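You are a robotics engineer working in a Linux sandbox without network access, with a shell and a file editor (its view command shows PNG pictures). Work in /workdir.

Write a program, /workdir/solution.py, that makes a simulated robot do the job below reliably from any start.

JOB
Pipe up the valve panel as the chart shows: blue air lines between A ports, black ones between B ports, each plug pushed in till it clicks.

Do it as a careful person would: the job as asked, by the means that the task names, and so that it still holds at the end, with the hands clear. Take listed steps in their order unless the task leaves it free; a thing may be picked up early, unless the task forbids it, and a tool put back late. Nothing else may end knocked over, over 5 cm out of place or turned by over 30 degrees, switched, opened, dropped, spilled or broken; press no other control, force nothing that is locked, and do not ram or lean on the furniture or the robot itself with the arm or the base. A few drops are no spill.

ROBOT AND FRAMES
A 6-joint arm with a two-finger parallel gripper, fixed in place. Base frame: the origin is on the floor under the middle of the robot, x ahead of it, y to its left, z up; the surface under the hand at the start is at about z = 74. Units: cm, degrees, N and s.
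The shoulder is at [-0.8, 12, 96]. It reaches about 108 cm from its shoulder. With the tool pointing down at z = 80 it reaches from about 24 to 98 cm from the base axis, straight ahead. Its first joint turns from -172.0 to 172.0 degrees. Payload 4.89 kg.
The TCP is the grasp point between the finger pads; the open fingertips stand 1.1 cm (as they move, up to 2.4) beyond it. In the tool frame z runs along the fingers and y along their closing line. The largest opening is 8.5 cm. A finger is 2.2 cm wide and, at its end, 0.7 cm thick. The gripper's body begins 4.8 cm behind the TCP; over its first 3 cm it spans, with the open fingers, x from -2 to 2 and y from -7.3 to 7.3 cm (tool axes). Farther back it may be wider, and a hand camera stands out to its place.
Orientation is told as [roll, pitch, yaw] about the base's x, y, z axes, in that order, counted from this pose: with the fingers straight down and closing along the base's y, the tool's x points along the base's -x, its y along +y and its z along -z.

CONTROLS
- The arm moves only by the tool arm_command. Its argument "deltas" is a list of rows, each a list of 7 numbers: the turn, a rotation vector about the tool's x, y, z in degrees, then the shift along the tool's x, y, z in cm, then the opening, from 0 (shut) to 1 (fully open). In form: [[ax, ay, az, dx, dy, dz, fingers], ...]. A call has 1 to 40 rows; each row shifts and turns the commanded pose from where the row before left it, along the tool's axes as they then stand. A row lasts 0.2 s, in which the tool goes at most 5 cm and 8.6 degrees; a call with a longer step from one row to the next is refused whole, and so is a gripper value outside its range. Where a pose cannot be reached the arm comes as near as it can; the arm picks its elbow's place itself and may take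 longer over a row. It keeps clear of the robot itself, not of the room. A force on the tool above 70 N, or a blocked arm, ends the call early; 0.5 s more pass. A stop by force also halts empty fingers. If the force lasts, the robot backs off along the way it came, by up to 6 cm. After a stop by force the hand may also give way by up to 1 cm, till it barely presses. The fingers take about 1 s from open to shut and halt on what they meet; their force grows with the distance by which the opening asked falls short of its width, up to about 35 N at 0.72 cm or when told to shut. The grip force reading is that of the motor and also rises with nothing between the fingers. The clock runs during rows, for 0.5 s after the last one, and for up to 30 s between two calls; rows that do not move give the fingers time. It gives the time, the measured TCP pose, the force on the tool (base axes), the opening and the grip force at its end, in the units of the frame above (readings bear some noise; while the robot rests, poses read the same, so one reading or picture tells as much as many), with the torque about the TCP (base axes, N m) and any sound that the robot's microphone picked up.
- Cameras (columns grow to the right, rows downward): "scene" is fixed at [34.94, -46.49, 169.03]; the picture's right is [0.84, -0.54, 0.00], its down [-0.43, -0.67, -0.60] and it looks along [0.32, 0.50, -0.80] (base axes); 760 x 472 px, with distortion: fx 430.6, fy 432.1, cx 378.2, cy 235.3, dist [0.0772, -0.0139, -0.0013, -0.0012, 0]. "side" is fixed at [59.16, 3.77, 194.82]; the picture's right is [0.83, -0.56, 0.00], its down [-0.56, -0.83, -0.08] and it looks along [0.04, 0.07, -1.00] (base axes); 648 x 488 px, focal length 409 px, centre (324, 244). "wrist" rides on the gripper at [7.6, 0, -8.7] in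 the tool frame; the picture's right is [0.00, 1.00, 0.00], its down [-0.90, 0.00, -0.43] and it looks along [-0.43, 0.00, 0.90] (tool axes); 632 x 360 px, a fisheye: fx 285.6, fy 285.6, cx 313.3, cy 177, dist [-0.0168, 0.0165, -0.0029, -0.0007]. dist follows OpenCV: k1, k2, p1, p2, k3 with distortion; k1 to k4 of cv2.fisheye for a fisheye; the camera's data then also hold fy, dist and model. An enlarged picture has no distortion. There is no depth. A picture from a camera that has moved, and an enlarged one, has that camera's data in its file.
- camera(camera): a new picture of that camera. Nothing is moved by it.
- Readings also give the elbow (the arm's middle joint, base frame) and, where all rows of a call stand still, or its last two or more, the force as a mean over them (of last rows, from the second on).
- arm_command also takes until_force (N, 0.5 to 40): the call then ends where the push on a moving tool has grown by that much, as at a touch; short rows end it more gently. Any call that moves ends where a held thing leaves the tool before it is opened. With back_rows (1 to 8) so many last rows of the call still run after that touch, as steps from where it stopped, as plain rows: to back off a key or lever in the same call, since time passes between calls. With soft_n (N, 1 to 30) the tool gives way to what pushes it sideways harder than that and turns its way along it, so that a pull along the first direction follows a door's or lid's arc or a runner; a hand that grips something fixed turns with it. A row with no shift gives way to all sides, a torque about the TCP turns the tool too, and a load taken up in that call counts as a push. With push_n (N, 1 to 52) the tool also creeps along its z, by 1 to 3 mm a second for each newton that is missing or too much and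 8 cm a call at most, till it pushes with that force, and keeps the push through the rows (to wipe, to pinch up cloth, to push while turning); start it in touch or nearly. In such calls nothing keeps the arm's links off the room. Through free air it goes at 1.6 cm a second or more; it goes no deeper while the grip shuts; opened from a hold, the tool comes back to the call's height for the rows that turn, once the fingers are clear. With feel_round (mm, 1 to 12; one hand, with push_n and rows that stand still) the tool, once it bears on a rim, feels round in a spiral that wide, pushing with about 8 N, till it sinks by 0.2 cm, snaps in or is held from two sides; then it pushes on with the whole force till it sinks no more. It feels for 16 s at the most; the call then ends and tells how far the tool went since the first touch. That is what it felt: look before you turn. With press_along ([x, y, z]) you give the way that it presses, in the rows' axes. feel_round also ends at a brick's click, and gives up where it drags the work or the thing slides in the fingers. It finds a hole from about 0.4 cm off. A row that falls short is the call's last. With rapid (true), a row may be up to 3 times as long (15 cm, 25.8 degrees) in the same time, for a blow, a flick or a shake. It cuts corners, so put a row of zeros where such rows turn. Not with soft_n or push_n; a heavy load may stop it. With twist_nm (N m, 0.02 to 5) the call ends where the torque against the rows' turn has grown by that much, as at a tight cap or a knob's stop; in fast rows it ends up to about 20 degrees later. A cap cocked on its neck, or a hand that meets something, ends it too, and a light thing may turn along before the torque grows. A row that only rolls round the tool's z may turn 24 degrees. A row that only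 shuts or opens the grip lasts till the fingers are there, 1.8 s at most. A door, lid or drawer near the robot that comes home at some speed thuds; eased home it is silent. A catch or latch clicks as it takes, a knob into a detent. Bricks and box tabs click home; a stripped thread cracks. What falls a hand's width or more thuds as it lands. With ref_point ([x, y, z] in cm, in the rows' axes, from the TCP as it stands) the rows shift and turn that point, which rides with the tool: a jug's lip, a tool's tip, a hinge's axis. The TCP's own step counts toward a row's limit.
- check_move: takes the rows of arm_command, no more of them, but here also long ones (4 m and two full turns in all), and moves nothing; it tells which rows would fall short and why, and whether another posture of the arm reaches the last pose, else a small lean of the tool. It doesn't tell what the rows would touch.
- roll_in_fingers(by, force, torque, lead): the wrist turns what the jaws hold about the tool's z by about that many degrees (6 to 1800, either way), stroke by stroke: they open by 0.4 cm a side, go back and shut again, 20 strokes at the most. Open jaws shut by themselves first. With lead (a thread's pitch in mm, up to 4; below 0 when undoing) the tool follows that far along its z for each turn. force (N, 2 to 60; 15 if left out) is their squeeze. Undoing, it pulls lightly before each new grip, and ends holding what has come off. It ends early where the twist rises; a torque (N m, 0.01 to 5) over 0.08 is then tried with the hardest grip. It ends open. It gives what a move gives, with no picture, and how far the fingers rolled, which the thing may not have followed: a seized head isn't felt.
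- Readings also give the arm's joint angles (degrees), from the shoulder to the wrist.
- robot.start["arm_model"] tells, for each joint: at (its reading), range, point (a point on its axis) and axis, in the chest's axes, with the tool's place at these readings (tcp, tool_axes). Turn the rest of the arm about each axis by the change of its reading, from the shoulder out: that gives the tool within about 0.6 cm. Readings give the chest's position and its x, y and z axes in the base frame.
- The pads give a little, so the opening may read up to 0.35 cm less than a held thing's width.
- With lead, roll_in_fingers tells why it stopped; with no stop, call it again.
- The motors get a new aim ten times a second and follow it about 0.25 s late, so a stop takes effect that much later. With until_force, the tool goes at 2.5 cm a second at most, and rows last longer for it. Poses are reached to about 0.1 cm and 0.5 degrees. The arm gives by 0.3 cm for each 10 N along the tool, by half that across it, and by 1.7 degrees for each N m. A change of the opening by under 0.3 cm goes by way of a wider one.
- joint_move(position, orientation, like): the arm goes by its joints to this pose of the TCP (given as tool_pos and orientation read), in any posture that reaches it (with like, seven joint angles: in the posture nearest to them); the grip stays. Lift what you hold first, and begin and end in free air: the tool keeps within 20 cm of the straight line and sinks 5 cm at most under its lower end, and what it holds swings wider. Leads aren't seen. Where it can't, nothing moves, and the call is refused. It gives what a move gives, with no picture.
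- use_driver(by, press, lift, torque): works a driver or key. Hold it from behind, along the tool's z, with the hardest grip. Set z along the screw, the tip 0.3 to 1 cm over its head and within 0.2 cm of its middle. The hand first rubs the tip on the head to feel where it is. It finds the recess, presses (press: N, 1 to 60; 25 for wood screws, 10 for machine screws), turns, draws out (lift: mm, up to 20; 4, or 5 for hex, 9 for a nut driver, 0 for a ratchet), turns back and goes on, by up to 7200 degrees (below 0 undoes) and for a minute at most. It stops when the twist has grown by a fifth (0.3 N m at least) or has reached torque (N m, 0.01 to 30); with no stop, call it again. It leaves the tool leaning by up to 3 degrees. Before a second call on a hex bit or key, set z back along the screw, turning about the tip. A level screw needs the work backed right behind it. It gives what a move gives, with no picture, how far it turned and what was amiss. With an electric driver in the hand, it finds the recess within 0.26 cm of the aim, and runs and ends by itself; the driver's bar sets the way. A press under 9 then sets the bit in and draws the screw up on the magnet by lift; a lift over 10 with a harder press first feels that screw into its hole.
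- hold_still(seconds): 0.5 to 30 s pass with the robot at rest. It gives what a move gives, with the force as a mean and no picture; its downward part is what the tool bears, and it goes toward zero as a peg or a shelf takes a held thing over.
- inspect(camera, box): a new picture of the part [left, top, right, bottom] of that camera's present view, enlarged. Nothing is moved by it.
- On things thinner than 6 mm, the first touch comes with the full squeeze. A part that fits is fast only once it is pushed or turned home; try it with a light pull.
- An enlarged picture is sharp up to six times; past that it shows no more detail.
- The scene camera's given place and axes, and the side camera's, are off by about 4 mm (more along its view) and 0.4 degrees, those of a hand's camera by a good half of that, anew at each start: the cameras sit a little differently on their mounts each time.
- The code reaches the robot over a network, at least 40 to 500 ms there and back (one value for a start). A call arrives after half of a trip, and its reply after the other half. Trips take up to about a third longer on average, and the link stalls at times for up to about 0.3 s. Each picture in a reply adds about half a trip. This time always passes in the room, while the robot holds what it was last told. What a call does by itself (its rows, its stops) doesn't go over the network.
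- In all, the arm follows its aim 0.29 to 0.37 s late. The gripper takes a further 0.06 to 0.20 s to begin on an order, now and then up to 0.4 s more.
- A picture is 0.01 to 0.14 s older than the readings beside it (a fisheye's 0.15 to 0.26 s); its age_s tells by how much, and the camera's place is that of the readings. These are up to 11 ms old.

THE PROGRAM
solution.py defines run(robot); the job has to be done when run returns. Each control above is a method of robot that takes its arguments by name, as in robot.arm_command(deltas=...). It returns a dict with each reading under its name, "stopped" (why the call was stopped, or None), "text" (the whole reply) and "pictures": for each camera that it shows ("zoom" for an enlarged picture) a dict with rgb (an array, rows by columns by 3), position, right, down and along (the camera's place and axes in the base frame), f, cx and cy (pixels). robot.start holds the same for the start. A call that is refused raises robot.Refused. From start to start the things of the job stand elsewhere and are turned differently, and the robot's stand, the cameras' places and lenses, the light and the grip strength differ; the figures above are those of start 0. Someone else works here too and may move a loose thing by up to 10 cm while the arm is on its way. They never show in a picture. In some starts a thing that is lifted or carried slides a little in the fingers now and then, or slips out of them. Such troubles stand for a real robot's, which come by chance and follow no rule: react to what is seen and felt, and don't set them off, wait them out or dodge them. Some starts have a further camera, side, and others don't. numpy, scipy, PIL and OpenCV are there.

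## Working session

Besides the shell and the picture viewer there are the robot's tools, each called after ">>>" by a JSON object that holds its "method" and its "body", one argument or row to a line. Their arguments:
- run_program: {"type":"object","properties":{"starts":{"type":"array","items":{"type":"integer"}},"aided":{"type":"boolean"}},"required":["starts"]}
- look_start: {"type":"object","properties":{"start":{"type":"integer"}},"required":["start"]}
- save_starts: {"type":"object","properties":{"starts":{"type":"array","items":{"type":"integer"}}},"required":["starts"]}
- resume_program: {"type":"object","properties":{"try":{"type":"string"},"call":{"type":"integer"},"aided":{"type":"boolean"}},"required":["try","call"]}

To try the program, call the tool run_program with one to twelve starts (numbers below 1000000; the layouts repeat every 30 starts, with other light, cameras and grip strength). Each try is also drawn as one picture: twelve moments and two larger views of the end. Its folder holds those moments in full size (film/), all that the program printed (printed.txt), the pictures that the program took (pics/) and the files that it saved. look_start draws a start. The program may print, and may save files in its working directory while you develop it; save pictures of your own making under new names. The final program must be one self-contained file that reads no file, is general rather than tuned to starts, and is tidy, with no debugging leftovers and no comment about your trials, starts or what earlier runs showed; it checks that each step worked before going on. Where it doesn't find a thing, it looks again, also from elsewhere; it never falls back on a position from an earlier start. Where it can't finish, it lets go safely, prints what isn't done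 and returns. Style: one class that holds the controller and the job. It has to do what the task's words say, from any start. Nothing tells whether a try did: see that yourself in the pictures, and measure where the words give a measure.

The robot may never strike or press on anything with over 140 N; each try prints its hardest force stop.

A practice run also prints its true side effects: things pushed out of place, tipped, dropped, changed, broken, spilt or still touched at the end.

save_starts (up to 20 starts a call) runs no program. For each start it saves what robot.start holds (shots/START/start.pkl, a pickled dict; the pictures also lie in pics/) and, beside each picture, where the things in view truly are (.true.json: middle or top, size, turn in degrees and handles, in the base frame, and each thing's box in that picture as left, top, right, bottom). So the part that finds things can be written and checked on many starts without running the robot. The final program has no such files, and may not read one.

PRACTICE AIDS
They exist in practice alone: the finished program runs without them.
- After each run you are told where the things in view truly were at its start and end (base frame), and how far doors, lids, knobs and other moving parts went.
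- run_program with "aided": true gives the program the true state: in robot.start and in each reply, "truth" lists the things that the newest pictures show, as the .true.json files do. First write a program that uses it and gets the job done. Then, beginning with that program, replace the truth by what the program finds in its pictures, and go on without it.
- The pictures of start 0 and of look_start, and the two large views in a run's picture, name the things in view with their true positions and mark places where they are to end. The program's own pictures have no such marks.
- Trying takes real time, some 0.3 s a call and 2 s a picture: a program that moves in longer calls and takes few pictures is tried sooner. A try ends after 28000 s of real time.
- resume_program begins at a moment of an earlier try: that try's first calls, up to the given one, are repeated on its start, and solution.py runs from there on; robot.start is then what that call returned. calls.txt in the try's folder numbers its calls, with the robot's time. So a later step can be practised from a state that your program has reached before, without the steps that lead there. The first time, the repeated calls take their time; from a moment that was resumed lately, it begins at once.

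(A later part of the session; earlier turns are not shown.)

View /workdir/tmp/m.png

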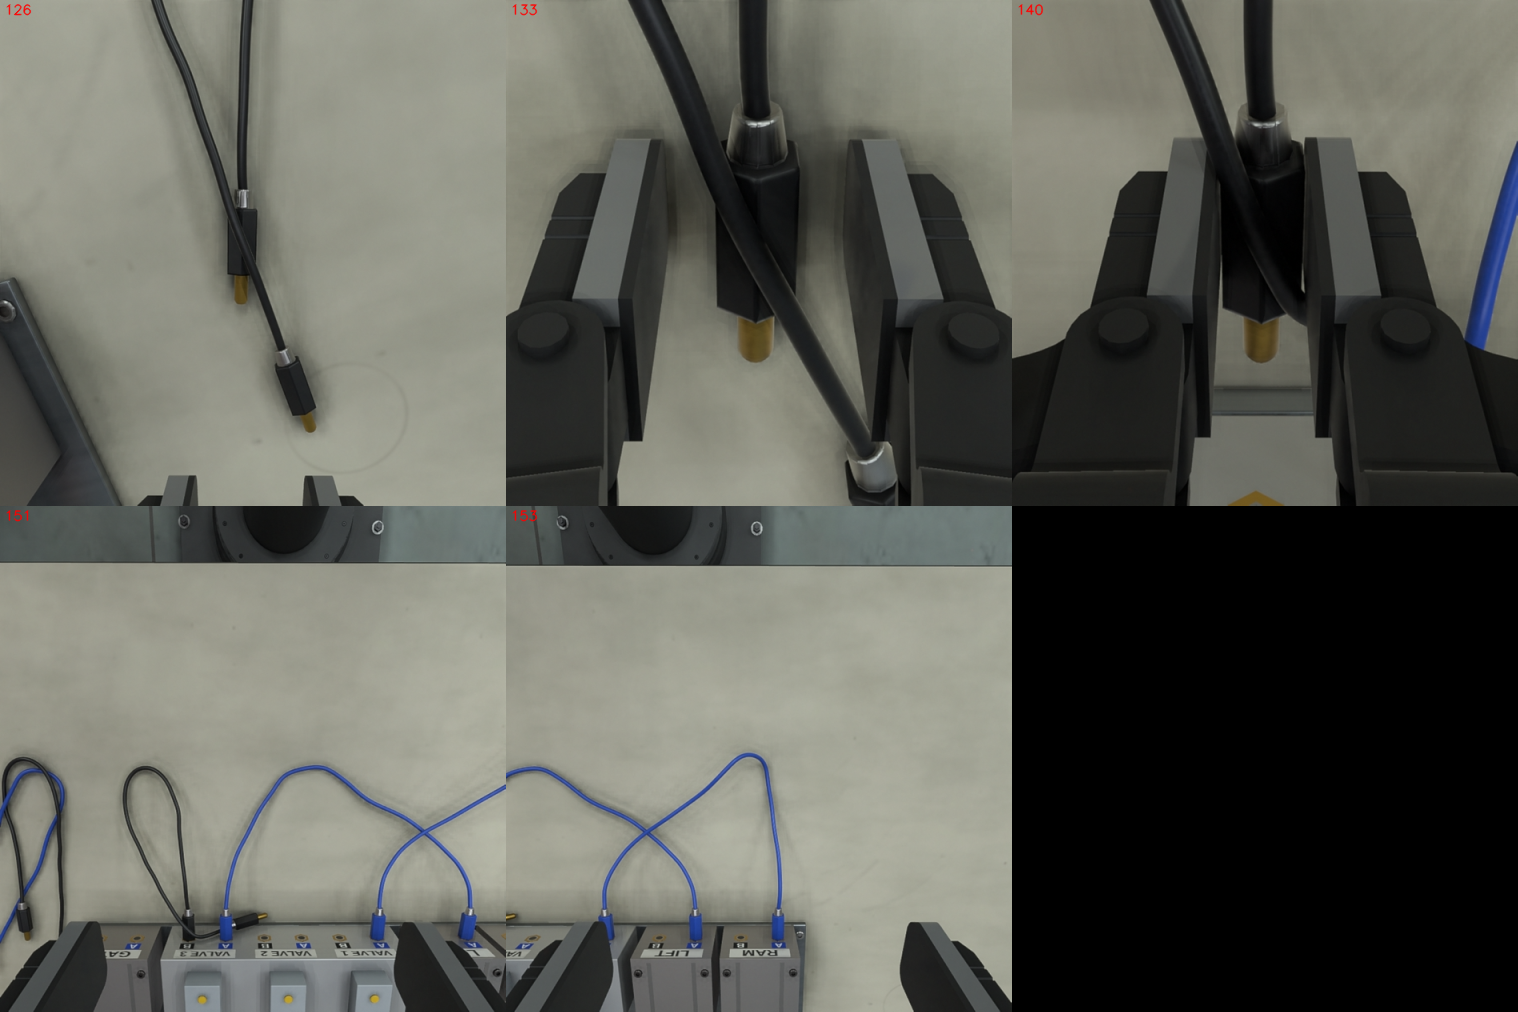

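```bash
cd /workdir && ls && wc -l src/*.py solution.py && cat src/a_head.py
```

```text
__pycache__
ba.py
brief.sh
build.sh
cam.py
collect.py
ends.py
lib.py
montage.py
old
pics
pics.py
plans.py
pm.py
replay.py
runs
shots
showlog.sh
solution.py
src
start0
stat1.py
stat2.py
t1.py
t10.py
t11.py
t12.py
t13.py
t14.py
t15.py
t16.py
t17.py
t18.py
t19.py
t2.py
t20.py
t21.py
t22.py
t3.py
t4.py
t5.py
t6.py
t7.py
t8.py
t9.py
tmp
   544 src/a_head.py
    75 src/b_map.py
   121 src/c_find.py
   452 src/d_job.py
    21 src/dev_probe.py
    19 src/dev_rec.py
    17 src/dev_resume.py
    23 src/dev_run.py
    21 src/dev_survey.py
  1234 solution.py
  2527 total
"""Pipes up the valve panel: finds it, reads the chart, then plugs in line after line.

All planning is done in the panel's frame: the origin lies on the floor under the middle of the
row of ports, x points into the panel, y to the left and z up. Lengths are in cm, angles in degrees.
A hand pose is (x, y, z, yaw, pitch); at pitch 0 the fingers point down, below 0 they lean ahead.
"""
from types import SimpleNamespace

import cv2
import numpy as np
from scipy import ndimage
from scipy.optimize import least_squares, linear_sum_assignment
from scipy.spatial import cKDTree
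from scipy.spatial.transform import Rotation

BENCH = 74.0
FINGERS_DOWN = np.diag([-1.0, 1.0, -1.0])
MOST_STEPS = 60    # the job takes 14 if nothing goes wrong

# The panel: six blocks, each with an A port and, to its right, a B port.
PORT_Y = np.array([22.9, 19.1, 14.5, 10.7, 5.4, 1.6, -2.3, -6.1, -10.0, -13.8, -19.1, -22.9])
PORT_Z = BENCH + 3.55
LETTER_Z = BENCH + 5.17
PORTS = np.stack([0 * PORT_Y, PORT_Y, 0 * PORT_Y + PORT_Z], 1)

NAME_Z = BENCH + 6.62

# What stands on the bench, as boxes (lowest corner, highest corner).
PANEL = np.array([[(0.0, -26.3, 0.0), (15.2, 26.3, 0.9)], [(0.0, -24.9, 0.0), (12.6, 24.9, 7.8)],
                  [(1.1, -13.8, 0.0), (10.6, 5.5, 10.6)]]) + (0.0, 0.0, BENCH)
CHART = np.array([[(16.3, -21.6, 0.0), (34.0, 21.6, 0.3)], [(16.3, -21.6, 0.0), (20.5, 21.6, 10.0)]]
                 + [[(16.3 + 1.4 * i, -21.6, 6.5 + 3.5 * i), (21.0 + 1.4 * i, 21.6, 10.0 + 3.5 * i)]
                    for i in range(1, 8)]) + (0.0, 0.0, BENCH)
WALL = np.array([[(36.0, -90.0, 0.0), (60.0, 90.0, 200.0)]])
SEATED_PLUG = np.array([(-3.6, -0.7, -0.7), (0.0, 0.7, 0.7)])
CHART_MIDDLE, CHART_DOWN = np.array([23.3, 0.0, BENCH + 20.5]), np.array([-0.371, 0.0, -0.929])
BENCH_CORNERS = np.array([(-33.0, -59.0), (35.0, 59.0)])

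# The arm and the hand.
UPPER_ARM, FOREARM, WRIST_SIDE, WRIST_LINK, HAND_LENGTH = 42.5, 39.2, 13.3, 10.0, 24.2
SHOULDER_LIMIT = (20, 45, 70, 105), (-24, -13.5, -13, -2)    # by the first joint, to miss the stand
WIDE, OPEN, NARROW = 8.5, 2.7, 1.8
SURVEY_BOX, CLOSE_BOX, HOLD_BOX = (180, 0, 450, 260), (200, 0, 430, 200), (240, 160, 390, 310)

# The air lines.
BLUE, BLACK, BRASS, SEEN, GLOW = range(5)    # the two colours, and the other layers of a plan
HOSE_LENGTH, PLUG_HALF, PIN_LENGTH = 39.3, 2.3, 1.2
LINE_LENGTH = HOSE_LENGTH + 2 * PLUG_HALF    # hanging from one plug
COLLAR_OUT = 2.62                            # from a port to the collar of a plug that is home
PLUG_Z = BENCH + 0.6                         # its axis, when it lies on the bench
GRIP_BEHIND, GRIP_Z = 0.7, BENCH + 2.57      # the TCP behind the plug's middle, and its height
HELD_MIDDLE = np.array([-GRIP_BEHIND, 0.0, GRIP_Z - PLUG_Z])    # of a plug in the fingers, in the tool frame
HELD_TIP = HELD_MIDDLE - (PLUG_HALF, 0.0, 0.0)
PIN_SHOWS, PIN_ENDS, PIN_GAIN = 0.84, 2.42, 32.0    # a level pin as the hand camera sees it; degrees of tilt per cm
HANGS_BEHIND = 5.3                           # a line held by its plug, behind the TCP
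SWING_ROWS = 6                               # one swing of a hanging line

# Places on the bench to look at.
LEFT_SIDE = np.array([(15, 40), (-13, 44), (-16, 17)])
WHOLE_BENCH = [(x, side * y) for side in (1, -1) for x, y in ((22, 32), (8, 50), (-2, 32), (-20, 44), (-18, 12))]


def attitude(yaw, pitch=0.0):
    """The tool's axes (columns) for a hand pose."""
    return Rotation.from_euler("yz", [pitch, yaw], degrees=True).as_matrix() @ FINGERS_DOWN


def heading(angle):
    return np.array([np.cos(np.radians(angle)), np.sin(np.radians(angle))])


def wrapped(angle):
    return (angle + 180.0) % 360.0 - 180.0


def project(view, points):
    """Pixels of points, in a fisheye or an enlarged (pinhole) picture."""
    q = (np.asarray(points, float) - view.eye) @ view.axes.T
    if view.dist is None:
        return q[..., :2] / np.maximum(q[..., 2:], 1e-6) * view.f + view.centre
    radius = np.linalg.norm(q[..., :2], axis=-1, keepdims=True) + 1e-9
    angle = np.arctan2(radius, q[..., 2:])
    bent = angle * np.polyval([*view.dist[::-1], 1.0], angle ** 2)
    return q[..., :2] * bent / radius * view.f + view.centre


def rays(view, pixels):
    """Unit directions of pixels."""
    flat = (np.asarray(pixels, float) - view.centre) / view.f
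    radius = np.linalg.norm(flat, axis=-1, keepdims=True) + 1e-9
    angle = np.arctan(radius) if view.dist is None else radius
    if view.dist is not None:
        for _ in range(6):
            angle = radius / np.polyval([*view.dist[::-1], 1.0], angle ** 2)
    return np.concatenate([flat * np.sin(angle) / radius, np.cos(angle)], -1) @ view.axes


def on_plane(view, pixels, axis, value):
    """Where pixels lie if one coordinate is known."""
    ray = rays(view, pixels)
    return view.eye + ray * ((value - view.eye[axis]) / ray[..., axis])[..., None]


def sample(view, points):
    """The picture's colours at a grid of points; 0 outside the picture."""
    pixels = project(view, points).astype(np.float32)
    return cv2.remap(view.rgb, pixels[..., 0], pixels[..., 1], cv2.INTER_LINEAR).astype(np.float32)


def grid(centre, across, down, width, height, step):
    """Points of a flat patch, in rows and columns."""
    u = np.linspace(-width / 2, width / 2, int(round(width / step)) + 1)
    v = np.linspace(-height / 2, height / 2, int(round(height / step)) + 1)
    return np.asarray(centre) + u[None, :, None] * np.asarray(across) + v[:, None, None] * np.asarray(down)


def blueness(rgb):
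    """Above 0 for blue, below 0 for brass, whatever the brightness."""
    level = np.log(rgb.astype(np.float32) + 10.0)
    return level[..., 2] - (level[..., 0] + level[..., 1]) / 2


def ramp(value, zero, one):
    return np.clip((value - zero) / (one - zero), 0.0, 1.0)


def lifted(pose, height):
    return np.asarray(pose, float) + (0.0, 0.0, height, 0.0, 0.0)


def resampled(points, step):
    """Points along a polyline, step apart."""
    length = np.r_[0.0, np.cumsum(np.linalg.norm(np.diff(points, axis=0), axis=1))]
    marks = np.linspace(0, length[-1], int(length[-1] / step) + 2)
    return np.stack([np.interp(marks, length, column) for column in np.transpose(points)], 1)


def corners(box):
    return np.array([(x, y, z) for x in box[:, 0] for y in box[:, 1] for z in box[:, 2]])


def box_distance(points, boxes):
    """How far each point is from the nearest box; below 0 inside one."""
    beyond = np.maximum(boxes[:, 0] - points[..., None, :], points[..., None, :] - boxes[:, 1])
    return (np.linalg.norm(np.maximum(beyond, 0), axis=-1) + np.minimum(beyond.max(-1), 0)).min(-1)


class Piper:
    def __init__(self, robot):
        self.robot = robot
        self.reading = robot.start
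        self.origin = np.zeros(3)            # the panel's frame in the base frame
        self.turn = 0.0
        self.camera_error = np.zeros(6)      # shift and turn of the hand camera, in its own axes
        self.mount = None                    # the hand camera's given place and axes in the tool frame
        self.opening = 1.0
        self.aim = self.measured()           # the commanded position and axes
        self.yaw = 0.0                       # the commanded yaw, counted on past half turns
        self.clicked = False                 # a plug was heard to snap in
        self.in_doubt = False                # a plug may have come out, so the ports need a look
        self.fixtures = np.concatenate([PANEL, CHART * (1, 1.4, 1)])    # wide till the chart is found
        self.pairs = []                      # the ports to be joined
        self.plugged = set()
        self.plan = None                     # the latest plan of the bench
        self.side = 1                        # where the last line came from: 1 left, -1 right
        self.tip = HELD_TIP                  # of the held plug, in the tool frame
        self.tried = []                      # the places of the grasps since the last plug went in
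        self.drawn_to = []                   # and the places that a free end was drawn to
        self.offsets = [np.zeros(3)]         # how far from their expected places the plugs went in
        self.regrips = 0                     # how often the present plug was put down to grip it better

    # ---------------------------------------------------------------- frames and motion

    def frame(self):
        return Rotation.from_euler("z", self.turn, degrees=True).as_matrix()

    def set_frame(self, origin, turn):
        position, axes = self.frame() @ self.aim[0] + self.origin, self.frame() @ self.aim[1]
        self.yaw += wrapped(self.turn - turn)
        self.origin, self.turn = np.asarray(origin, float), turn
        self.aim = self.frame().T @ (position - self.origin), self.frame().T @ axes

    def measured(self, reading=None):
        reading = reading or self.reading
        axes = Rotation.from_euler("xyz", reading["orientation"], degrees=True).as_matrix() @ FINGERS_DOWN
        return self.frame().T @ (np.array(reading["tool_pos"]) - self.origin), self.frame().T @ axes

    def pose(self):
        """The commanded pose as (x, y, z, yaw, pitch)."""
        position, axes = self.aim
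        yaw = np.degrees(np.arctan2(-axes[0, 1], axes[1, 1]))
        pitch = np.degrees(np.arctan2(axes[2, 0], -axes[2, 2]))
        return np.array([*position, self.yaw + wrapped(yaw - self.yaw), pitch])

    def hub(self):
        """The point where the axes of the first two joints meet."""
        start = self.robot.start
        return self.frame().T @ (np.r_[start["arm_model"]["point"][0][:2], 0] + start["chest position"] - self.origin)

    def force(self):
        return self.frame().T @ np.array(self.reading.get("mean force", self.reading["force"]))

    def steps(self, poses, speed):
        """Rows that lead through poses, each with the commanded pose and yaw after it."""
        position, axes = self.aim
        last, steps = self.pose(), []
        for pose in np.array(poses, float):
            change = pose - last
            count = int(np.ceil(max(np.linalg.norm(change[:3]) / speed, np.linalg.norm(change[3:]) / 7.5, 1)))
            for between in np.linspace(last, pose, count + 1)[1:]:
                new_axes = attitude(*between[3:])
                turn = Rotation.from_matrix(axes.T @ new_axes).as_rotvec(degrees=True)
                row = [*turn, *(axes.T @ (between[:3] - position)), self.opening]
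                position, axes = between[:3], new_axes
                steps.append(([float(v) for v in row], (position, axes), between[3]))
            last = pose
        return steps

    def move(self, *poses, speed=4.5, rest=0, **feel):
        """Goes through poses at speed cm a row, then rests some rows.

        A move by feel returns False if it ends early; for any other move that is an error.
        """
        steps = self.steps(poses, speed)
        steps += [([0.0] * 6 + [self.opening], *steps[-1][1:])] * rest
        for first in range(0, len(steps), 40):
            part = steps[first:first + 40]
            self.reading = self.robot.arm_command(deltas=[step[0] for step in part], **feel)
            self.clicked |= "snap" in str(self.reading.get("heard"))
            self.in_doubt |= "pop" in str(self.reading.get("heard"))
            position, axes = self.measured()
            off = Rotation.from_matrix(part[-1][1][1].T @ axes).magnitude()
            if self.reading["stopped"] or np.linalg.norm(position - part[-1][1][0]) > 1.5 or off > 0.06:
                nearest = min(part, key=lambda step: np.linalg.norm(step[1][0] - position)
                              + 10 * np.linalg.norm(step[1][1] - axes))
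                self.aim, self.yaw = (position, axes), nearest[2]
                if feel:
                    return False
                raise RuntimeError(f"a move ended early ({self.reading['stopped'] or 'out of reach'})")
            self.aim, self.yaw = part[-1][1:]
        return True

    def settle(self, pose, within):
        """Goes to a pose and corrects what the arm falls short by."""
        self.move(pose, speed=2.0, rest=1)
        for _ in range(3):
            error = pose[:3] - self.measured()[0]
            if np.abs(error).max() < within:
                break
            self.move(self.pose() + (*(0.6 * error), 0, 0), rest=1)

    def grip(self, width):
        self.opening = width / WIDE
        self.move(self.pose(), rest=1)

    def arm_at(self, pose):
        """The arm for a hand pose: its stretch, whether it is cramped, its wrist roll, and balls over its links."""
        hub, axes = self.hub(), attitude(*pose[3:])
        outer = pose[:3] - HAND_LENGTH * axes[:, 2]
        radius = max(np.linalg.norm((outer - hub)[:2]), WRIST_SIDE + 0.1)
        bearing = np.degrees(np.arctan2(*(outer - hub)[1::-1]) - np.arcsin(WRIST_SIDE / radius))
        ahead, left = np.r_[heading(bearing), 0.0], np.r_[heading(bearing + 90), 0.0]
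        link = np.cross(axes[:, 2], left)
        inner = outer - WRIST_LINK * link / np.linalg.norm(link)
        out, up = (inner - hub) @ ahead, (inner - hub)[2]
        stretch = np.hypot(out, up)
        spread = np.arccos(np.clip((UPPER_ARM ** 2 + stretch ** 2 - FOREARM ** 2) / (2 * UPPER_ARM * stretch), -1, 1))
        shoulder = np.arctan2(out, up) - spread
        elbow = hub + UPPER_ARM * (np.sin(shoulder) * ahead + (0, 0, np.cos(shoulder)))
        balls = np.concatenate([np.linspace(pose[:3] - 14 * axes[:, 2], outer, 3), np.linspace(outer, inner, 3),
                                np.linspace(inner, inner - 15 * left, 4),
                                np.linspace(inner - WRIST_SIDE * left, elbow, 6)])
        cramped = (np.degrees(shoulder) < np.interp(bearing + self.turn, *SHOULDER_LIMIT) or stretch < 19
                   or np.linalg.norm((pose[:3] - hub)[:2]) < 27)
        return SimpleNamespace(stretch=stretch, cramped=cramped, roll=bearing - pose[3], balls=balls)

    def clearance(self, pose, width=OPEN):
        """The least gap between the fixtures and the hand or arm; far below 0 if out of reach."""
        pose = np.asarray(pose, float)
        arm = self.arm_at(pose)
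        if arm.cramped or arm.stretch > UPPER_ARM + FOREARM - 0.8:
            return -10.0
        half = width / 2
        balls = [(x * depth, side * y, z, radius) for side in (-1, 1) for x in (-1, 1) for depth, y, z, radius in (
            (0.7, half + 0.4, 2.0, 0.45), (0.3, half + 0.8, 0.7, 0.9), (0.3, half + 1.9, -1.7, 1.4),
< truncated lines 344-346 >
... balls = np.array(balls + [(0, 0, -10.5, 4.2), (8.0, 0, -9.5, 2.6), (-4.2, 0, -9.0, 2.6), (-4.2, 0, -13.0, 2.6)])
        boxes = np.array([*self.fixtures, *WALL] + [PORTS[port] + SEATED_PLUG for port in self.plugged])
        return min((box_distance(pose[:3] + balls[:, :3] @ attitude(*pose[3:]).T, boxes) - balls[:, 3]).min(),
                   box_distance(arm.balls, boxes).min() - 5.5)

    def eased(self, pose):
        """The pose, leant back or pushed out as far as it takes to keep the arm off its own stand."""
        pose = np.array(pose, float)
        outward = (pose[:3] - self.hub())[:2] / np.linalg.norm((pose[:3] - self.hub())[:2])
        for _ in range(40):
            if not self.arm_at(pose).cramped:
                break
            may_lean = pose[2] > BENCH + 12 and pose[4] < 24 and heading(pose[3]) @ outward > 0.6
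            pose += (0, 0, 0, 0, 3) if may_lean else (*outward, 0, 0, 0)
        return pose

    def route(self, poses):
        """Poses with others between them that lead over the panel, round the chart and round the stand."""
        path, last = [], self.pose()
        for pose in np.array(poses, float):
            count = int(max(np.linalg.norm(pose[:3] - last[:3]) / 6, abs(pose[3] - last[3]) / 45)) + 1
            for between in np.linspace(last, pose, count + 1)[1:-1]:
                between = self.eased(between)
                for _ in range(20):
                    if self.arm_at(between).cramped or self.clearance(between, WIDE * self.opening) > 1.0:
                        break
                    between += (-1.5, 0, 1.0 * (between[2] < BENCH + 18), 0, 0)
                path.append(self.eased(between))
            path.append(pose)
            last = pose
        return path

    def travel(self, *poses, speed=4.5):
        """A move through free air, to rest; there any drift of the commanded pose is worked off."""
        self.move(*self.route(poses), speed=speed, rest=2)
        position, axes = self.measured()
        askew = np.linalg.norm(axes - self.aim[1]) > 0.025
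        self.aim = 0.75 * self.aim[0] + 0.25 * position, axes if askew else self.aim[1]

    def glide(self, *poses, speed):
        """A move that leaves a hanging line at rest, since its speed is smoothed over one swing."""
        scale = np.array([1, 1, 1, 0.4, 0.4])
        path = np.array([self.pose(), *self.route(poses)]) * scale
        length = np.linalg.norm(np.diff(path, axis=0), axis=1).sum()
        rows = resampled(path, max(speed, length / (38 - SWING_ROWS))) / scale
        rows = np.pad(rows, ((SWING_ROWS - 2, SWING_ROWS - 1), (0, 0)), mode="edge")
        self.move(*np.lib.stride_tricks.sliding_window_view(rows, SWING_ROWS, axis=0).mean(-1))

    # ---------------------------------------------------------------- the hand camera

    def view_of(self, picture, error=None):
        """A picture with its camera in the panel's frame, corrected for the error of its mount."""
        error = self.camera_error if error is None else error
        u, _, v = np.linalg.svd(np.array([picture["right"], picture["down"], picture["along"]], float))
        axes = u @ v @ self.frame()
        eye = self.frame().T @ (np.asarray(picture["position"]) - self.origin) + error[:3] @ axes
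        return SimpleNamespace(
            rgb=np.ascontiguousarray(picture["rgb"]), picture=picture, eye=eye,
            axes=Rotation.from_rotvec(error[3:], degrees=True).as_matrix() @ axes,
            f=np.array([picture["f"], picture.get("fy", picture["f"])]),
            centre=np.array([picture["cx"], picture["cy"]]),
            dist=np.array(picture["dist"]) if picture.get("model") == "fisheye" else None,
            reading=self.reading)

    def mount_of(self, view):
        """The camera's corrected place and axes in the tool frame."""
        position, axes = self.measured(view.reading)
        view = self.view_of(view.picture)
        return axes.T @ (view.eye - position), view.axes @ axes

    def look(self, box=None):
        if box is None:
            return self.view_of(self.robot.camera(camera="wrist")["pictures"]["wrist"])
        return self.view_of(self.robot.inspect(camera="wrist", box=list(box))["pictures"]["zoom"])

    def viewpoint(self, target, heights):
        """A pose in reach from which the survey box shows target, from as nearly above as may be."""
        options = []
        for height in heights:
            for back in np.arange(-12, 31, 3.0):
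                for inward in (0, 5, 10):
                    eye = np.array([target[0] - back, target[1] - np.sign(target[1]) * inward, BENCH + height])
                    pitch = 16.0 - np.degrees(np.arctan2(back, height))
                    pose = np.r_[eye - attitude(0, pitch) @ self.mount[0], 0, pitch]
                    options.append((abs(back - 6) + 3 * inward + 2 * (heights[0] - height), pose))
        options.sort(key=lambda option: option[0])
        return next((pose for _, pose in options if self.clearance(pose, WIDE) > 3), None)

    # ---------------------------------------------------------------- finding the panel

    @staticmethod
    def match_panel(view):
        """The panel's place and turn from its row of blue A labels and brass ports, with a score up to 12."""
        tint = blueness(cv2.GaussianBlur(view.rgb, (0, 0), 0.7))
        tint -= ndimage.median_filter(tint[::3, ::3], 9).repeat(3, 0).repeat(3, 1)[:tint.shape[0], :tint.shape[1]]
        _, _, stats, centres = cv2.connectedComponentsWithStats(
            cv2.dilate((tint > 0.25).astype(np.uint8), np.ones((3, 3), np.uint8)))
        spots = on_plane(view, centres[1:][stats[1:, 4] < 500], 2, LETTER_Z)[:, :2]
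        spots = spots[np.linalg.norm(spots - view.eye[:2], axis=1) < 90]
        labels, best = PORT_Y[::2], (0.0, None)
        for left in spots:
            for right in spots:
                span = np.linalg.norm(left - right)
                along = (left - right) / max(span, 1e-6)
                inward = np.array([along[1], -along[0]])
                if inward @ (left - view.eye[:2]) < 5:
                    continue
                for i, j in zip(*np.nonzero(np.abs(labels[:, None] - labels - span) < 0.08 * span)):
                    scale = span / (labels[i] - labels[j])
                    middle = left - along * labels[i] * scale
                    ports = middle + PORT_Y[:, None] * along * scale
                    gaps = np.linalg.norm(ports[::2, None] - spots, axis=2).min(1)
                    if np.sum(gaps < 1.0) < 4:
                        continue
                    pixels = project(view, np.c_[ports, PORTS[:, 2]])
                    brass = ndimage.map_coordinates(ndimage.minimum_filter(tint, 5), pixels.T[::-1], order=1)
                    score = ramp(gaps, 1.5, 0.5).sum() + ramp(brass, -0.05, -0.15).sum() / 2
                    if score > best[0]:
                        best = score, (middle, np.degrees(np.arctan2(inward[1], inward[0])))
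        return best

    def find_panel(self):
        """Looks round the bench until the panel shows, and takes its frame."""
        self.set_frame(np.zeros(3), 0.0)
        self.move([*self.aim[0][:2], max(self.aim[0][2], BENCH + 30), *self.pose()[3:]])
        for pitch in (-15, -30):
            for bearing in (0, 35, -35, 65, -65):
                bearings = np.linspace(np.degrees(np.arctan2(*(self.aim[0] - self.hub())[1::-1])), bearing, 4)[1:]
                self.move(*(self.eased([*(self.hub()[:2] + 40 * heading(angle)), BENCH + 26, angle, pitch])
                            for angle in bearings), rest=2)
                score, found = self.match_panel(self.look())
                log('match', bearing, pitch, score, found)
                if score > 9.5:
                    self.set_frame([*found[0], 0.0], found[1])
                    return
        raise RuntimeError("the valve panel was not found")

    @staticmethod
    def find_port(view, index, reach):
        """The pixel of an empty port's middle, sought within reach of where it should be, or None."""
        step = 0.04
        offsets = grid((0, 0), (1, 0), (0, 1), 1.76, 1.76, step)
        hexagon = np.max([np.abs(offsets @ heading(a)) for a in (0, 60, 120)], 0)
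        radius = np.linalg.norm(offsets, axis=-1)
        ring = (ramp(hexagon, 0.70, 0.66) * ramp(hexagon, 0.43, 0.47)).astype(np.float32)
        hole = ramp(radius, 0.37, 0.33).astype(np.float32)
        points = grid(PORTS[index], (0, -1, 0), (0, 0, -1), 1.76 + 2 * reach, 1.76 + 2 * reach, step)
        patch = sample(view, points)
        light = np.log(patch.mean(-1) + 10)
        fit = np.minimum(cv2.matchTemplate(-blueness(patch), ring, cv2.TM_CCOEFF_NORMED),
                         cv2.matchTemplate(-light, hole, cv2.TM_CCOEFF_NORMED))
        row, column = np.unravel_index(np.argmax(fit), fit.shape)
        if fit[row, column] < 0.7:
            return None
        window = np.s_[row:row + len(hole), column:column + len(hole)]
        light, points = light[window], points[window]
        dark, pale = np.median(light[radius < 0.2]), np.median(light[(radius > 0.42) & (radius < 0.6)])
        weight = ramp(light, 0.3 * dark + 0.7 * pale, 0.7 * dark + 0.3 * pale) * (radius < 0.5)
        return project(view, np.tensordot(weight, points, 2) / weight.sum())

    def adjust(self, views, reach):
        """Fits the panel's frame and the camera's mount to the ports seen in views."""
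        sights = []
        for view in views:
            view = self.view_of(view.picture)
            pixels = [self.find_port(view, index, reach) for index in range(len(PORTS))]
            seen = [index for index, pixel in enumerate(pixels) if pixel is not None]
            if seen:
                sights.append((view.picture, PORTS[seen], np.array([pixels[index] for index in seen])))
        if not sights:
            return 0, np.inf

        def misfit(values):
            turn = Rotation.from_euler("z", values[3], degrees=True).as_matrix()
            parts = []
            for picture, ports, pixels in sights:
                view, ports = self.view_of(picture, values[4:]), ports @ turn.T + values[:3]
                distance = np.linalg.norm(ports - view.eye, axis=1, keepdims=True)
                parts.append(((project(view, ports) - pixels) / view.f * distance / 0.03).ravel())
            return np.concatenate(parts + [values[:3] / 3, values[4:7] / 0.25, values[7:] / 0.3])

        fit = least_squares(misfit, np.r_[np.zeros(4), self.camera_error], loss="soft_l1")
        self.camera_error = fit.x[4:]
        self.set_frame(self.origin + self.frame() @ fit.x[:3], self.turn + fit.x[3])
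        return sum(len(sight[1]) for sight in sights), 0.03 * np.median(np.abs(fit.fun[:-9]))

    def calibrate(self):
        """Fixes the panel and the camera's mount exactly, from several sides; gives the six blocks' names."""
        views = []
        for y in (11, -12):
            self.move(self.eased([-11, y, BENCH + 18, 0, -31]), rest=2)
            views.append(self.look((190, 10, 440, 230)))
        if self.adjust(views, 1.6)[0] < 8:
            raise RuntimeError("the ports were not seen")
        for pose in ([-9, -10, BENCH + 10, 35, -25], [-6, 0, BENCH + 9, 0, -45], [-9, 10, BENCH + 10, -35, -25],
                     [-6, 3.5, BENCH + 7, 0, 0]):
            self.move(self.eased(pose), rest=2)
            views.append(self.look((200, 70, 430, 300)))
        count, misfit = self.adjust(views, 0.6)
        mounts = [self.mount_of(view) for view in views]
        u, _, v = np.linalg.svd(np.mean([mount[1] for mount in mounts], 0))
        self.mount = np.mean([mount[0] for mount in mounts], 0), u @ v
        log('calib', count, misfit, self.origin, self.turn, self.camera_error)
        if count < 18 or misfit > 0.04:
            raise RuntimeError("the ports could not be measured")
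        return [self.word(self.view_of(views[block // 3].picture),
                          grid((0, y, NAME_Z), (0, -1, 0), (0, 0, -1), 5.6, 1.36, 0.02))
                for block, y in enumerate(PORT_Y.reshape(6, 2).mean(1))]

    # ---------------------------------------------------------------- reading the chart

    @staticmethod
    def word(view, points):
        """The shape of the word printed on a patch, at a fixed size, fit for comparing by a dot product."""
        light = sample(view, points).mean(-1)
        ink = ramp(light, *np.percentile(light, (70, 4)))
        marks, _ = ndimage.label(ink > 0.5)
        letters = (marks > 0) & ~np.isin(marks, np.r_[marks[0], marks[-1], marks[:, 0], marks[:, -1]])
        left, top, width, height = cv2.boundingRect(ndimage.binary_opening(letters, iterations=2).astype(np.uint8))
        if width == 0:
            return np.zeros(160 * 32)
        shape = cv2.resize(ink[top:top + height, left:left + width], (160, 32), interpolation=cv2.INTER_AREA)
        shape = cv2.GaussianBlur(shape, (0, 0), 1.5).ravel()
        return (shape - shape.mean()) / np.linalg.norm(shape - shape.mean())

    def chart_rows(self, view, names):
        """Where the chart's middle is and which two blocks each of its rows names, or None."""
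        sheet = grid(CHART_MIDDLE, (0, -1, 0), CHART_DOWN, 50, 28, 0.1)
        marks, count = ndimage.label(blueness(cv2.GaussianBlur(sample(view, sheet), (0, 0), 1)) > 0.45)
        bars = [sheet[marks == mark] for mark in range(1, count + 1)]
        bars = [bar for bar in bars if 8.5 < np.ptp(bar[:, 1]) < 11 and np.ptp(bar[:, 2]) < 2]
        if len(bars) != 3:
            return None
        words = []
        for bar in bars:
            across = np.linalg.svd(bar - bar.mean(0), full_matrices=False)[2][0]
            across *= -np.sign(across[1])
            words += [self.word(view, grid(bar.mean(0) + side * 13.5 * across + 1.3 * CHART_DOWN,
                                           across, CHART_DOWN, 11.6, 4.6, 0.04)) for side in (-1, 1)]
        likeness = np.array(words) @ np.array(names).T
        _, blocks = linear_sum_assignment(likeness, maximize=True)
        log('chart', blocks, likeness[range(6), blocks], np.sort(likeness, 1)[:, -2], np.concatenate(bars)[:, 1].mean())
        if likeness[range(6), blocks].min() < 0.7:
            return None
        return np.concatenate(bars)[:, 1].mean(), blocks.reshape(3, 2)

    def read_chart(self, names):
        """Takes from the chart which ports are to be joined, and notes where it stands."""
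        for y in (3, 9, -4):
            self.travel(self.eased([1.5, y, BENCH + 38.5, 0, -52]))
            found = self.chart_rows(self.look((133, 0, 493, 240)), names)
            if found is not None:
                self.fixtures = np.concatenate([PANEL, CHART + (0, found[0], 0)])
                self.pairs = [tuple(sorted(int(2 * block + colour) for block in row))
                              for row in found[1] for colour in (BLUE, BLACK)]
                return
        raise RuntimeError("the chart could not be read")
```

```bash
cd /workdir && cat src/b_map.py src/c_find.py
```

```text
    # ---------------------------------------------------------------- mapping the bench

    def hidden(self, view):
        """The pixels in which the fixtures or the open fingers hide the bench."""
        mask = np.zeros(view.rgb.shape[:2], np.uint8)
        position, axes = self.measured(view.reading)
        half = view.reading["gripper_width"] / 2
        ahead = 1.2 + 1.3 * np.sqrt(max(1 - (half / 4.3) ** 2, 0))
        solids = [corners(box) for box in self.fixtures]
        solids += [position + corners(np.array(box)) @ axes.T for side in (-1, 1) for box in (
            [(-1.3, side * (half - 0.2), -3.0), (1.3, side * (half + 1.9), ahead + 0.15)],
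            [(-2.1, side * (half - 1.5), -6.0), (2.1, side * 8.0, ahead - 3.4)])]
        for solid in solids:
            if ((solid - view.eye) @ view.axes[2]).min() > 0.5:
                outline = np.clip(project(view, solid), -3e4, 3e4).astype(np.int32)
                cv2.fillConvexPoly(mask, cv2.convexHull(outline), 1)
        return mask

    def colours(self, view, points, step):
        """Per point: how blue, black and brass it is, whether it is in sight, and how much blue light it gives."""
        pixels = project(view, points).astype(np.float32)
        seen = cv2.remap(1 - self.hidden(view), pixels[..., 0], pixels[..., 1], cv2.INTER_NEAREST) > 0
        seen = ndimage.binary_erosion(seen, border_value=1)
        if seen.sum() < 400:
            return np.zeros(seen.shape + (5,), np.float32)
        level = np.log(sample(view, points) + 8.0)
        light, tint = level.mean(-1), level[..., 2] - level[..., :2].mean(-1)
        pale = seen & (light >= np.percentile(light[seen], 55))
        bench = seen & (light > np.median(light[pale]) - 0.4) & (np.abs(tint - np.median(tint[pale])) < 0.1)
        coarse = (level.shape[1] // 8, level.shape[0] // 8)
        blurred = [cv2.GaussianBlur(cv2.resize(layer.astype(np.float32), coarse, interpolation=cv2.INTER_AREA),
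                                    (0, 0), 0.2 / step) for layer in (bench, bench * light, bench * tint)]
        usual = [(total + 1e-3 * np.median(layer[pale])) / (blurred[0] + 1e-3)
                 for total, layer in zip(blurred[1:], (light, tint))]
        light, tint = (layer - cv2.resize(mean, layer.shape[::-1]) for layer, mean in zip((light, tint), usual))
        blue, brass = ramp(tint, 0.35, 0.7), ramp(tint, -0.2, -0.45)
        black = ramp(light, -0.4, -0.8) * ramp(tint, 0.5, 0.3) * (1 - brass)
        glow = np.exp(light) * np.maximum(tint, 0)
        return np.dstack([blue, black, brass, np.ones_like(blue), glow]).astype(np.float32) * seen[..., None]

    def mosaic(self, views, low, high, step):
        """A plan of the bench between two corners; each point comes from the view most nearly above it."""
        x, y = np.arange(low[0], high[0], step), np.arange(low[1], high[1], step)
        points = np.dstack(np.broadcast_arrays(x[:, None], y[None, :], BENCH + 0.5))
        layers, slant = np.zeros(points.shape[:2] + (5,), np.float32), np.full(points.shape[:2], np.inf)
        for view in views:
            size = len(view.rgb)
            outline = on_plane(view, [(0, 0), (0, size), (size, 0), (size, size)], 2, BENCH + 0.5)[:, :2]
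            first, last = (np.maximum((edge - low) / step, 0).astype(int) for edge in (outline.min(0), outline.max(0)))
            window = np.s_[first[0]:last[0], first[1]:last[1]]
            if min(points[window].shape[:2]) < 16:
                continue
            colours = self.colours(view, points[window], step)
            away = np.linalg.norm(points[window][..., :2] - view.eye[:2], axis=-1)
            better = (colours[..., SEEN] > 0) & (away < slant[window])
            layers[window][better], slant[window][better] = colours[better], away[better]
        plan = SimpleNamespace(layers=layers, low=np.array(low, float), step=step, views=views)
        plan.plugs = self.find_plugs(plan)
        thick = cv2.distanceTransform((layers[..., BRASS] > 0.5).astype(np.uint8), cv2.DIST_L2, 5) * step > 0.55
        plan.fittings = cKDTree(plan.low + step * np.argwhere(thick))    # brass that is no plug's pin
        return plan

    def survey(self, spots):
        """Makes a fresh plan of the bench round spots."""
        self.opening = 1.0
        spots, views = list(spots), []
        while spots:
            spots.sort(key=lambda spot: np.linalg.norm(self.pose()[:2] - spot))
            pose = self.viewpoint(spots.pop(0), (42, 38, 34, 30))
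            if pose is not None:
                self.travel(pose)
                views.append(self.look(SURVEY_BOX))
        self.plan = self.mosaic(views, (-36, -68), (36, 68), 0.08)
        dump('plan', self.plan)

    @staticmethod
    def read(plan, layer, points):
        return ndimage.map_coordinates(layer, np.moveaxis((points - plan.low) / plan.step, -1, 0), order=1)

    def plug_fit(self, plan, colour, places):
        """How well a plug of that colour fits at places (x, y, heading); 1 at best."""
        def mean(layer, along, across):
            a, b = (v.ravel() for v in np.meshgrid(along, across))
            cos, sin = heading(places[:, 2])[..., None]
            points = np.stack([a * cos - b * sin, a * sin + b * cos], -1) + places[:, None, :2]
            return self.read(plan, layer, points).mean(1)

        own, brass = plan.layers[..., colour], plan.layers[..., BRASS]
        body = mean(own, np.linspace(-1.4, 1.0, 9), np.linspace(-0.5, 0.5, 5))
        flanks = mean(own, np.linspace(-1.4, 1.0, 7), (-0.95, -0.75, 0.75, 0.95))
        ends = mean(own, (-1.85, -1.65, 1.25, 1.45), (-0.55, -0.45, 0.45, 0.55))
        pin = mean(brass, np.linspace(1.3, 2.2, 5), (-0.18, 0.0, 0.18))
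        beyond = mean(brass, np.linspace(2.0, 3.6, 5), (-1.0, -0.65, 0.65, 1.0))
        hose = mean(own, np.linspace(-3.3, -2.5, 3), (-0.1, 0.1))
        return 0.55 * body - 0.25 * flanks - 0.15 * ends + 0.35 * pin - 0.6 * beyond + 0.1 * hose

    def find_plugs(self, plan):
        """The loose plugs on a plan, the clearest first."""
        plugs = []
        for colour in (BLUE, BLACK):
            solid = ndimage.binary_closing(plan.layers[..., colour] > 0.5, iterations=int(round(0.1 / plan.step)))
            depth = cv2.distanceTransform(solid.astype(np.uint8), cv2.DIST_L2, 5) * plan.step
            pins = cv2.distanceTransform((plan.layers[..., BRASS] < 0.5).astype(np.uint8), cv2.DIST_L2, 5) * plan.step
            cores, count = ndimage.label((depth > 0.4) & (depth < 1.2) & (pins < 2.2))
            for core in ndimage.center_of_mass(cores > 0, cores, range(1, count + 1)):
                place = np.r_[plan.low + plan.step * np.array(core), 0.0]
                for shifts, turns in ((np.linspace(-0.6, 0.6, 5), np.arange(0, 360, 12)),
                                      (np.linspace(-0.3, 0.3, 7), np.linspace(-9, 9, 7)),
                                      (np.linspace(-0.08, 0.08, 5), np.linspace(-3, 3, 7))):
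                    places = place + np.stack(np.meshgrid(shifts, shifts, turns), -1).reshape(-1, 3)
                    fits = self.plug_fit(plan, colour, places)
                    place = places[np.argmax(fits)]
                if fits.max() > 0.55 and not (-4 < place[0] < 3 and abs(place[1]) < 25):
                    plugs.append(SimpleNamespace(colour=colour, at=place[:2], heading=wrapped(place[2]), fit=fits.max()))
        plugs.sort(key=lambda plug: -plug.fit)
        return [plug for i, plug in enumerate(plugs)
                if all(np.linalg.norm(plug.at - other.at) > 1.1 for other in plugs[:i])]

    @staticmethod
    def tail(plug):
        """Where a plug's hose begins and which way it runs."""
        return np.r_[plug.at - PLUG_HALF * heading(plug.heading), plug.heading + 180]

    def trace(self, colour, start, plugs):
        """Follows a hose from start (x, y, heading): its way, and the one of plugs that it ends in, or None."""
        plan = self.plan
        own, other = (np.minimum(1.2 * cv2.GaussianBlur(plan.layers[..., layer], (0, 0), 0.1 / plan.step), 1)
                      for layer in (colour, 1 - colour))
        likely = np.maximum.reduce([own, 0.6 * other, 0.6 * plan.layers[..., BRASS], 0.55 * (1 - plan.layers[..., SEEN])])
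        turns = np.linspace(-28, 28, 15)
        shifts = np.linspace(-0.6, 0.6, 7)[:, None] * heading(start[2] + 90)
        states = np.array([(*(start[:2] + shift), start[2] + turn, 0.0) for shift in shifts for turn in (-12, 0, 12)])
        costs, ways = np.zeros(len(states)), states[:, None, :2]
        least, best = 40.0, None
        for length in np.arange(0.5, HOSE_LENGTH + 4, 0.5):
            angles = states[:, 2:3] + turns
            points = states[:, None, :2] + 0.5 * np.moveaxis(heading(angles), 0, -1)
            total = (costs[:, None] + 3 * (1 - self.read(plan, likely, points)) ** 2
                     + (turns / 30) ** 2 + ((turns - states[:, 3:]) / 20) ** 2).ravel()
            order = np.argsort(total)[:6000]
            states = np.dstack([points, angles, np.broadcast_to(turns, angles.shape)]).reshape(-1, 4)[order]
            cells = np.round(states[:, :3] / (0.25, 0.25, 8.0)) @ (1e6, 1e3, 1.0)
            keep = np.sort(np.unique(cells, return_index=True)[1])[:1200]
            states, costs = states[keep], total[order[keep]]
            ways = np.concatenate([ways[order[keep] // len(turns)], states[:, None, :2]], 1)
            if length < HOSE_LENGTH:
                open_way = ways[0]
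            for plug in plugs:
                end = self.tail(plug)
                final = (costs + np.sum((states[:, :2] - end[:2]) ** 2, 1) / 0.5 ** 2
                         + (wrapped(states[:, 2] - end[2] - 180) / 20) ** 2 + (length - HOSE_LENGTH) ** 2)
                if final.min() < least:
                    least, best = final.min(), (ways[np.argmin(final)], plug)
        log('   trace', colour, start, least)
        if best is None:
            return open_way[np.cumsum(self.read(plan, likely, open_way) < 0.3) <= 2], None
        way, plug = best
        plug.hose = way[::-1]
        return way, plug

    def loose_lines(self):
        """The lines on the plan, each with its colour, its way and the one or two plugs found on it."""
        lines, plugs = [], list(self.plan.plugs)
        while plugs:
            plug = plugs.pop(0)
            way, mate = self.trace(plug.colour, self.tail(plug), [other for other in plugs if other.colour == plug.colour])
            plug.hose = way
            plugs = [other for other in plugs if other is not mate]
            lines.append(SimpleNamespace(colour=plug.colour, way=way, plugs=[plug] + [mate] * (mate is not None)))
        return lines

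    def times_covered(self, line, lines):
        """How often other lines cross over a line; where both have one colour, that counts half."""
        glow = ndimage.maximum_filter(self.plan.layers[..., GLOW], 3)
        count = 0.0
        for other in lines:
            if other is line:
                continue
            blue, black = (resampled([one.plugs[0].at, *one.way, *(plug.at for plug in one.plugs[1:])], 0.1)
                           for one in sorted((line, other), key=lambda one: one.colour))
            shine = self.read(self.plan, glow, blue)
            crossings, number = ndimage.label(cKDTree(black).query(blue)[0] < 0.3)
            for crossing in range(1, number + 1):
                upper = BLACK if shine[crossings == crossing].min() < 0.6 * np.median(shine) else BLUE
                count += 0.5 if other.colour == line.colour else upper == other.colour
        return count

    def room(self, spots, line=None):
        """How far spots are from anything on the plan but line, and from what the plan doesn't show."""
        layers = self.plan.layers[::3, ::3]
        taken = (layers[..., :SEEN].max(-1) > 0.6) | (layers[..., SEEN] < 0.5)
        points = self.plan.low + 3 * self.plan.step * np.argwhere(taken)
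        if line is not None:
            points = points[cKDTree([*line.way, *(plug.at for plug in line.plugs)]).query(points)[0] > 1.2]
        return cKDTree(points).query(spots)[0]
```

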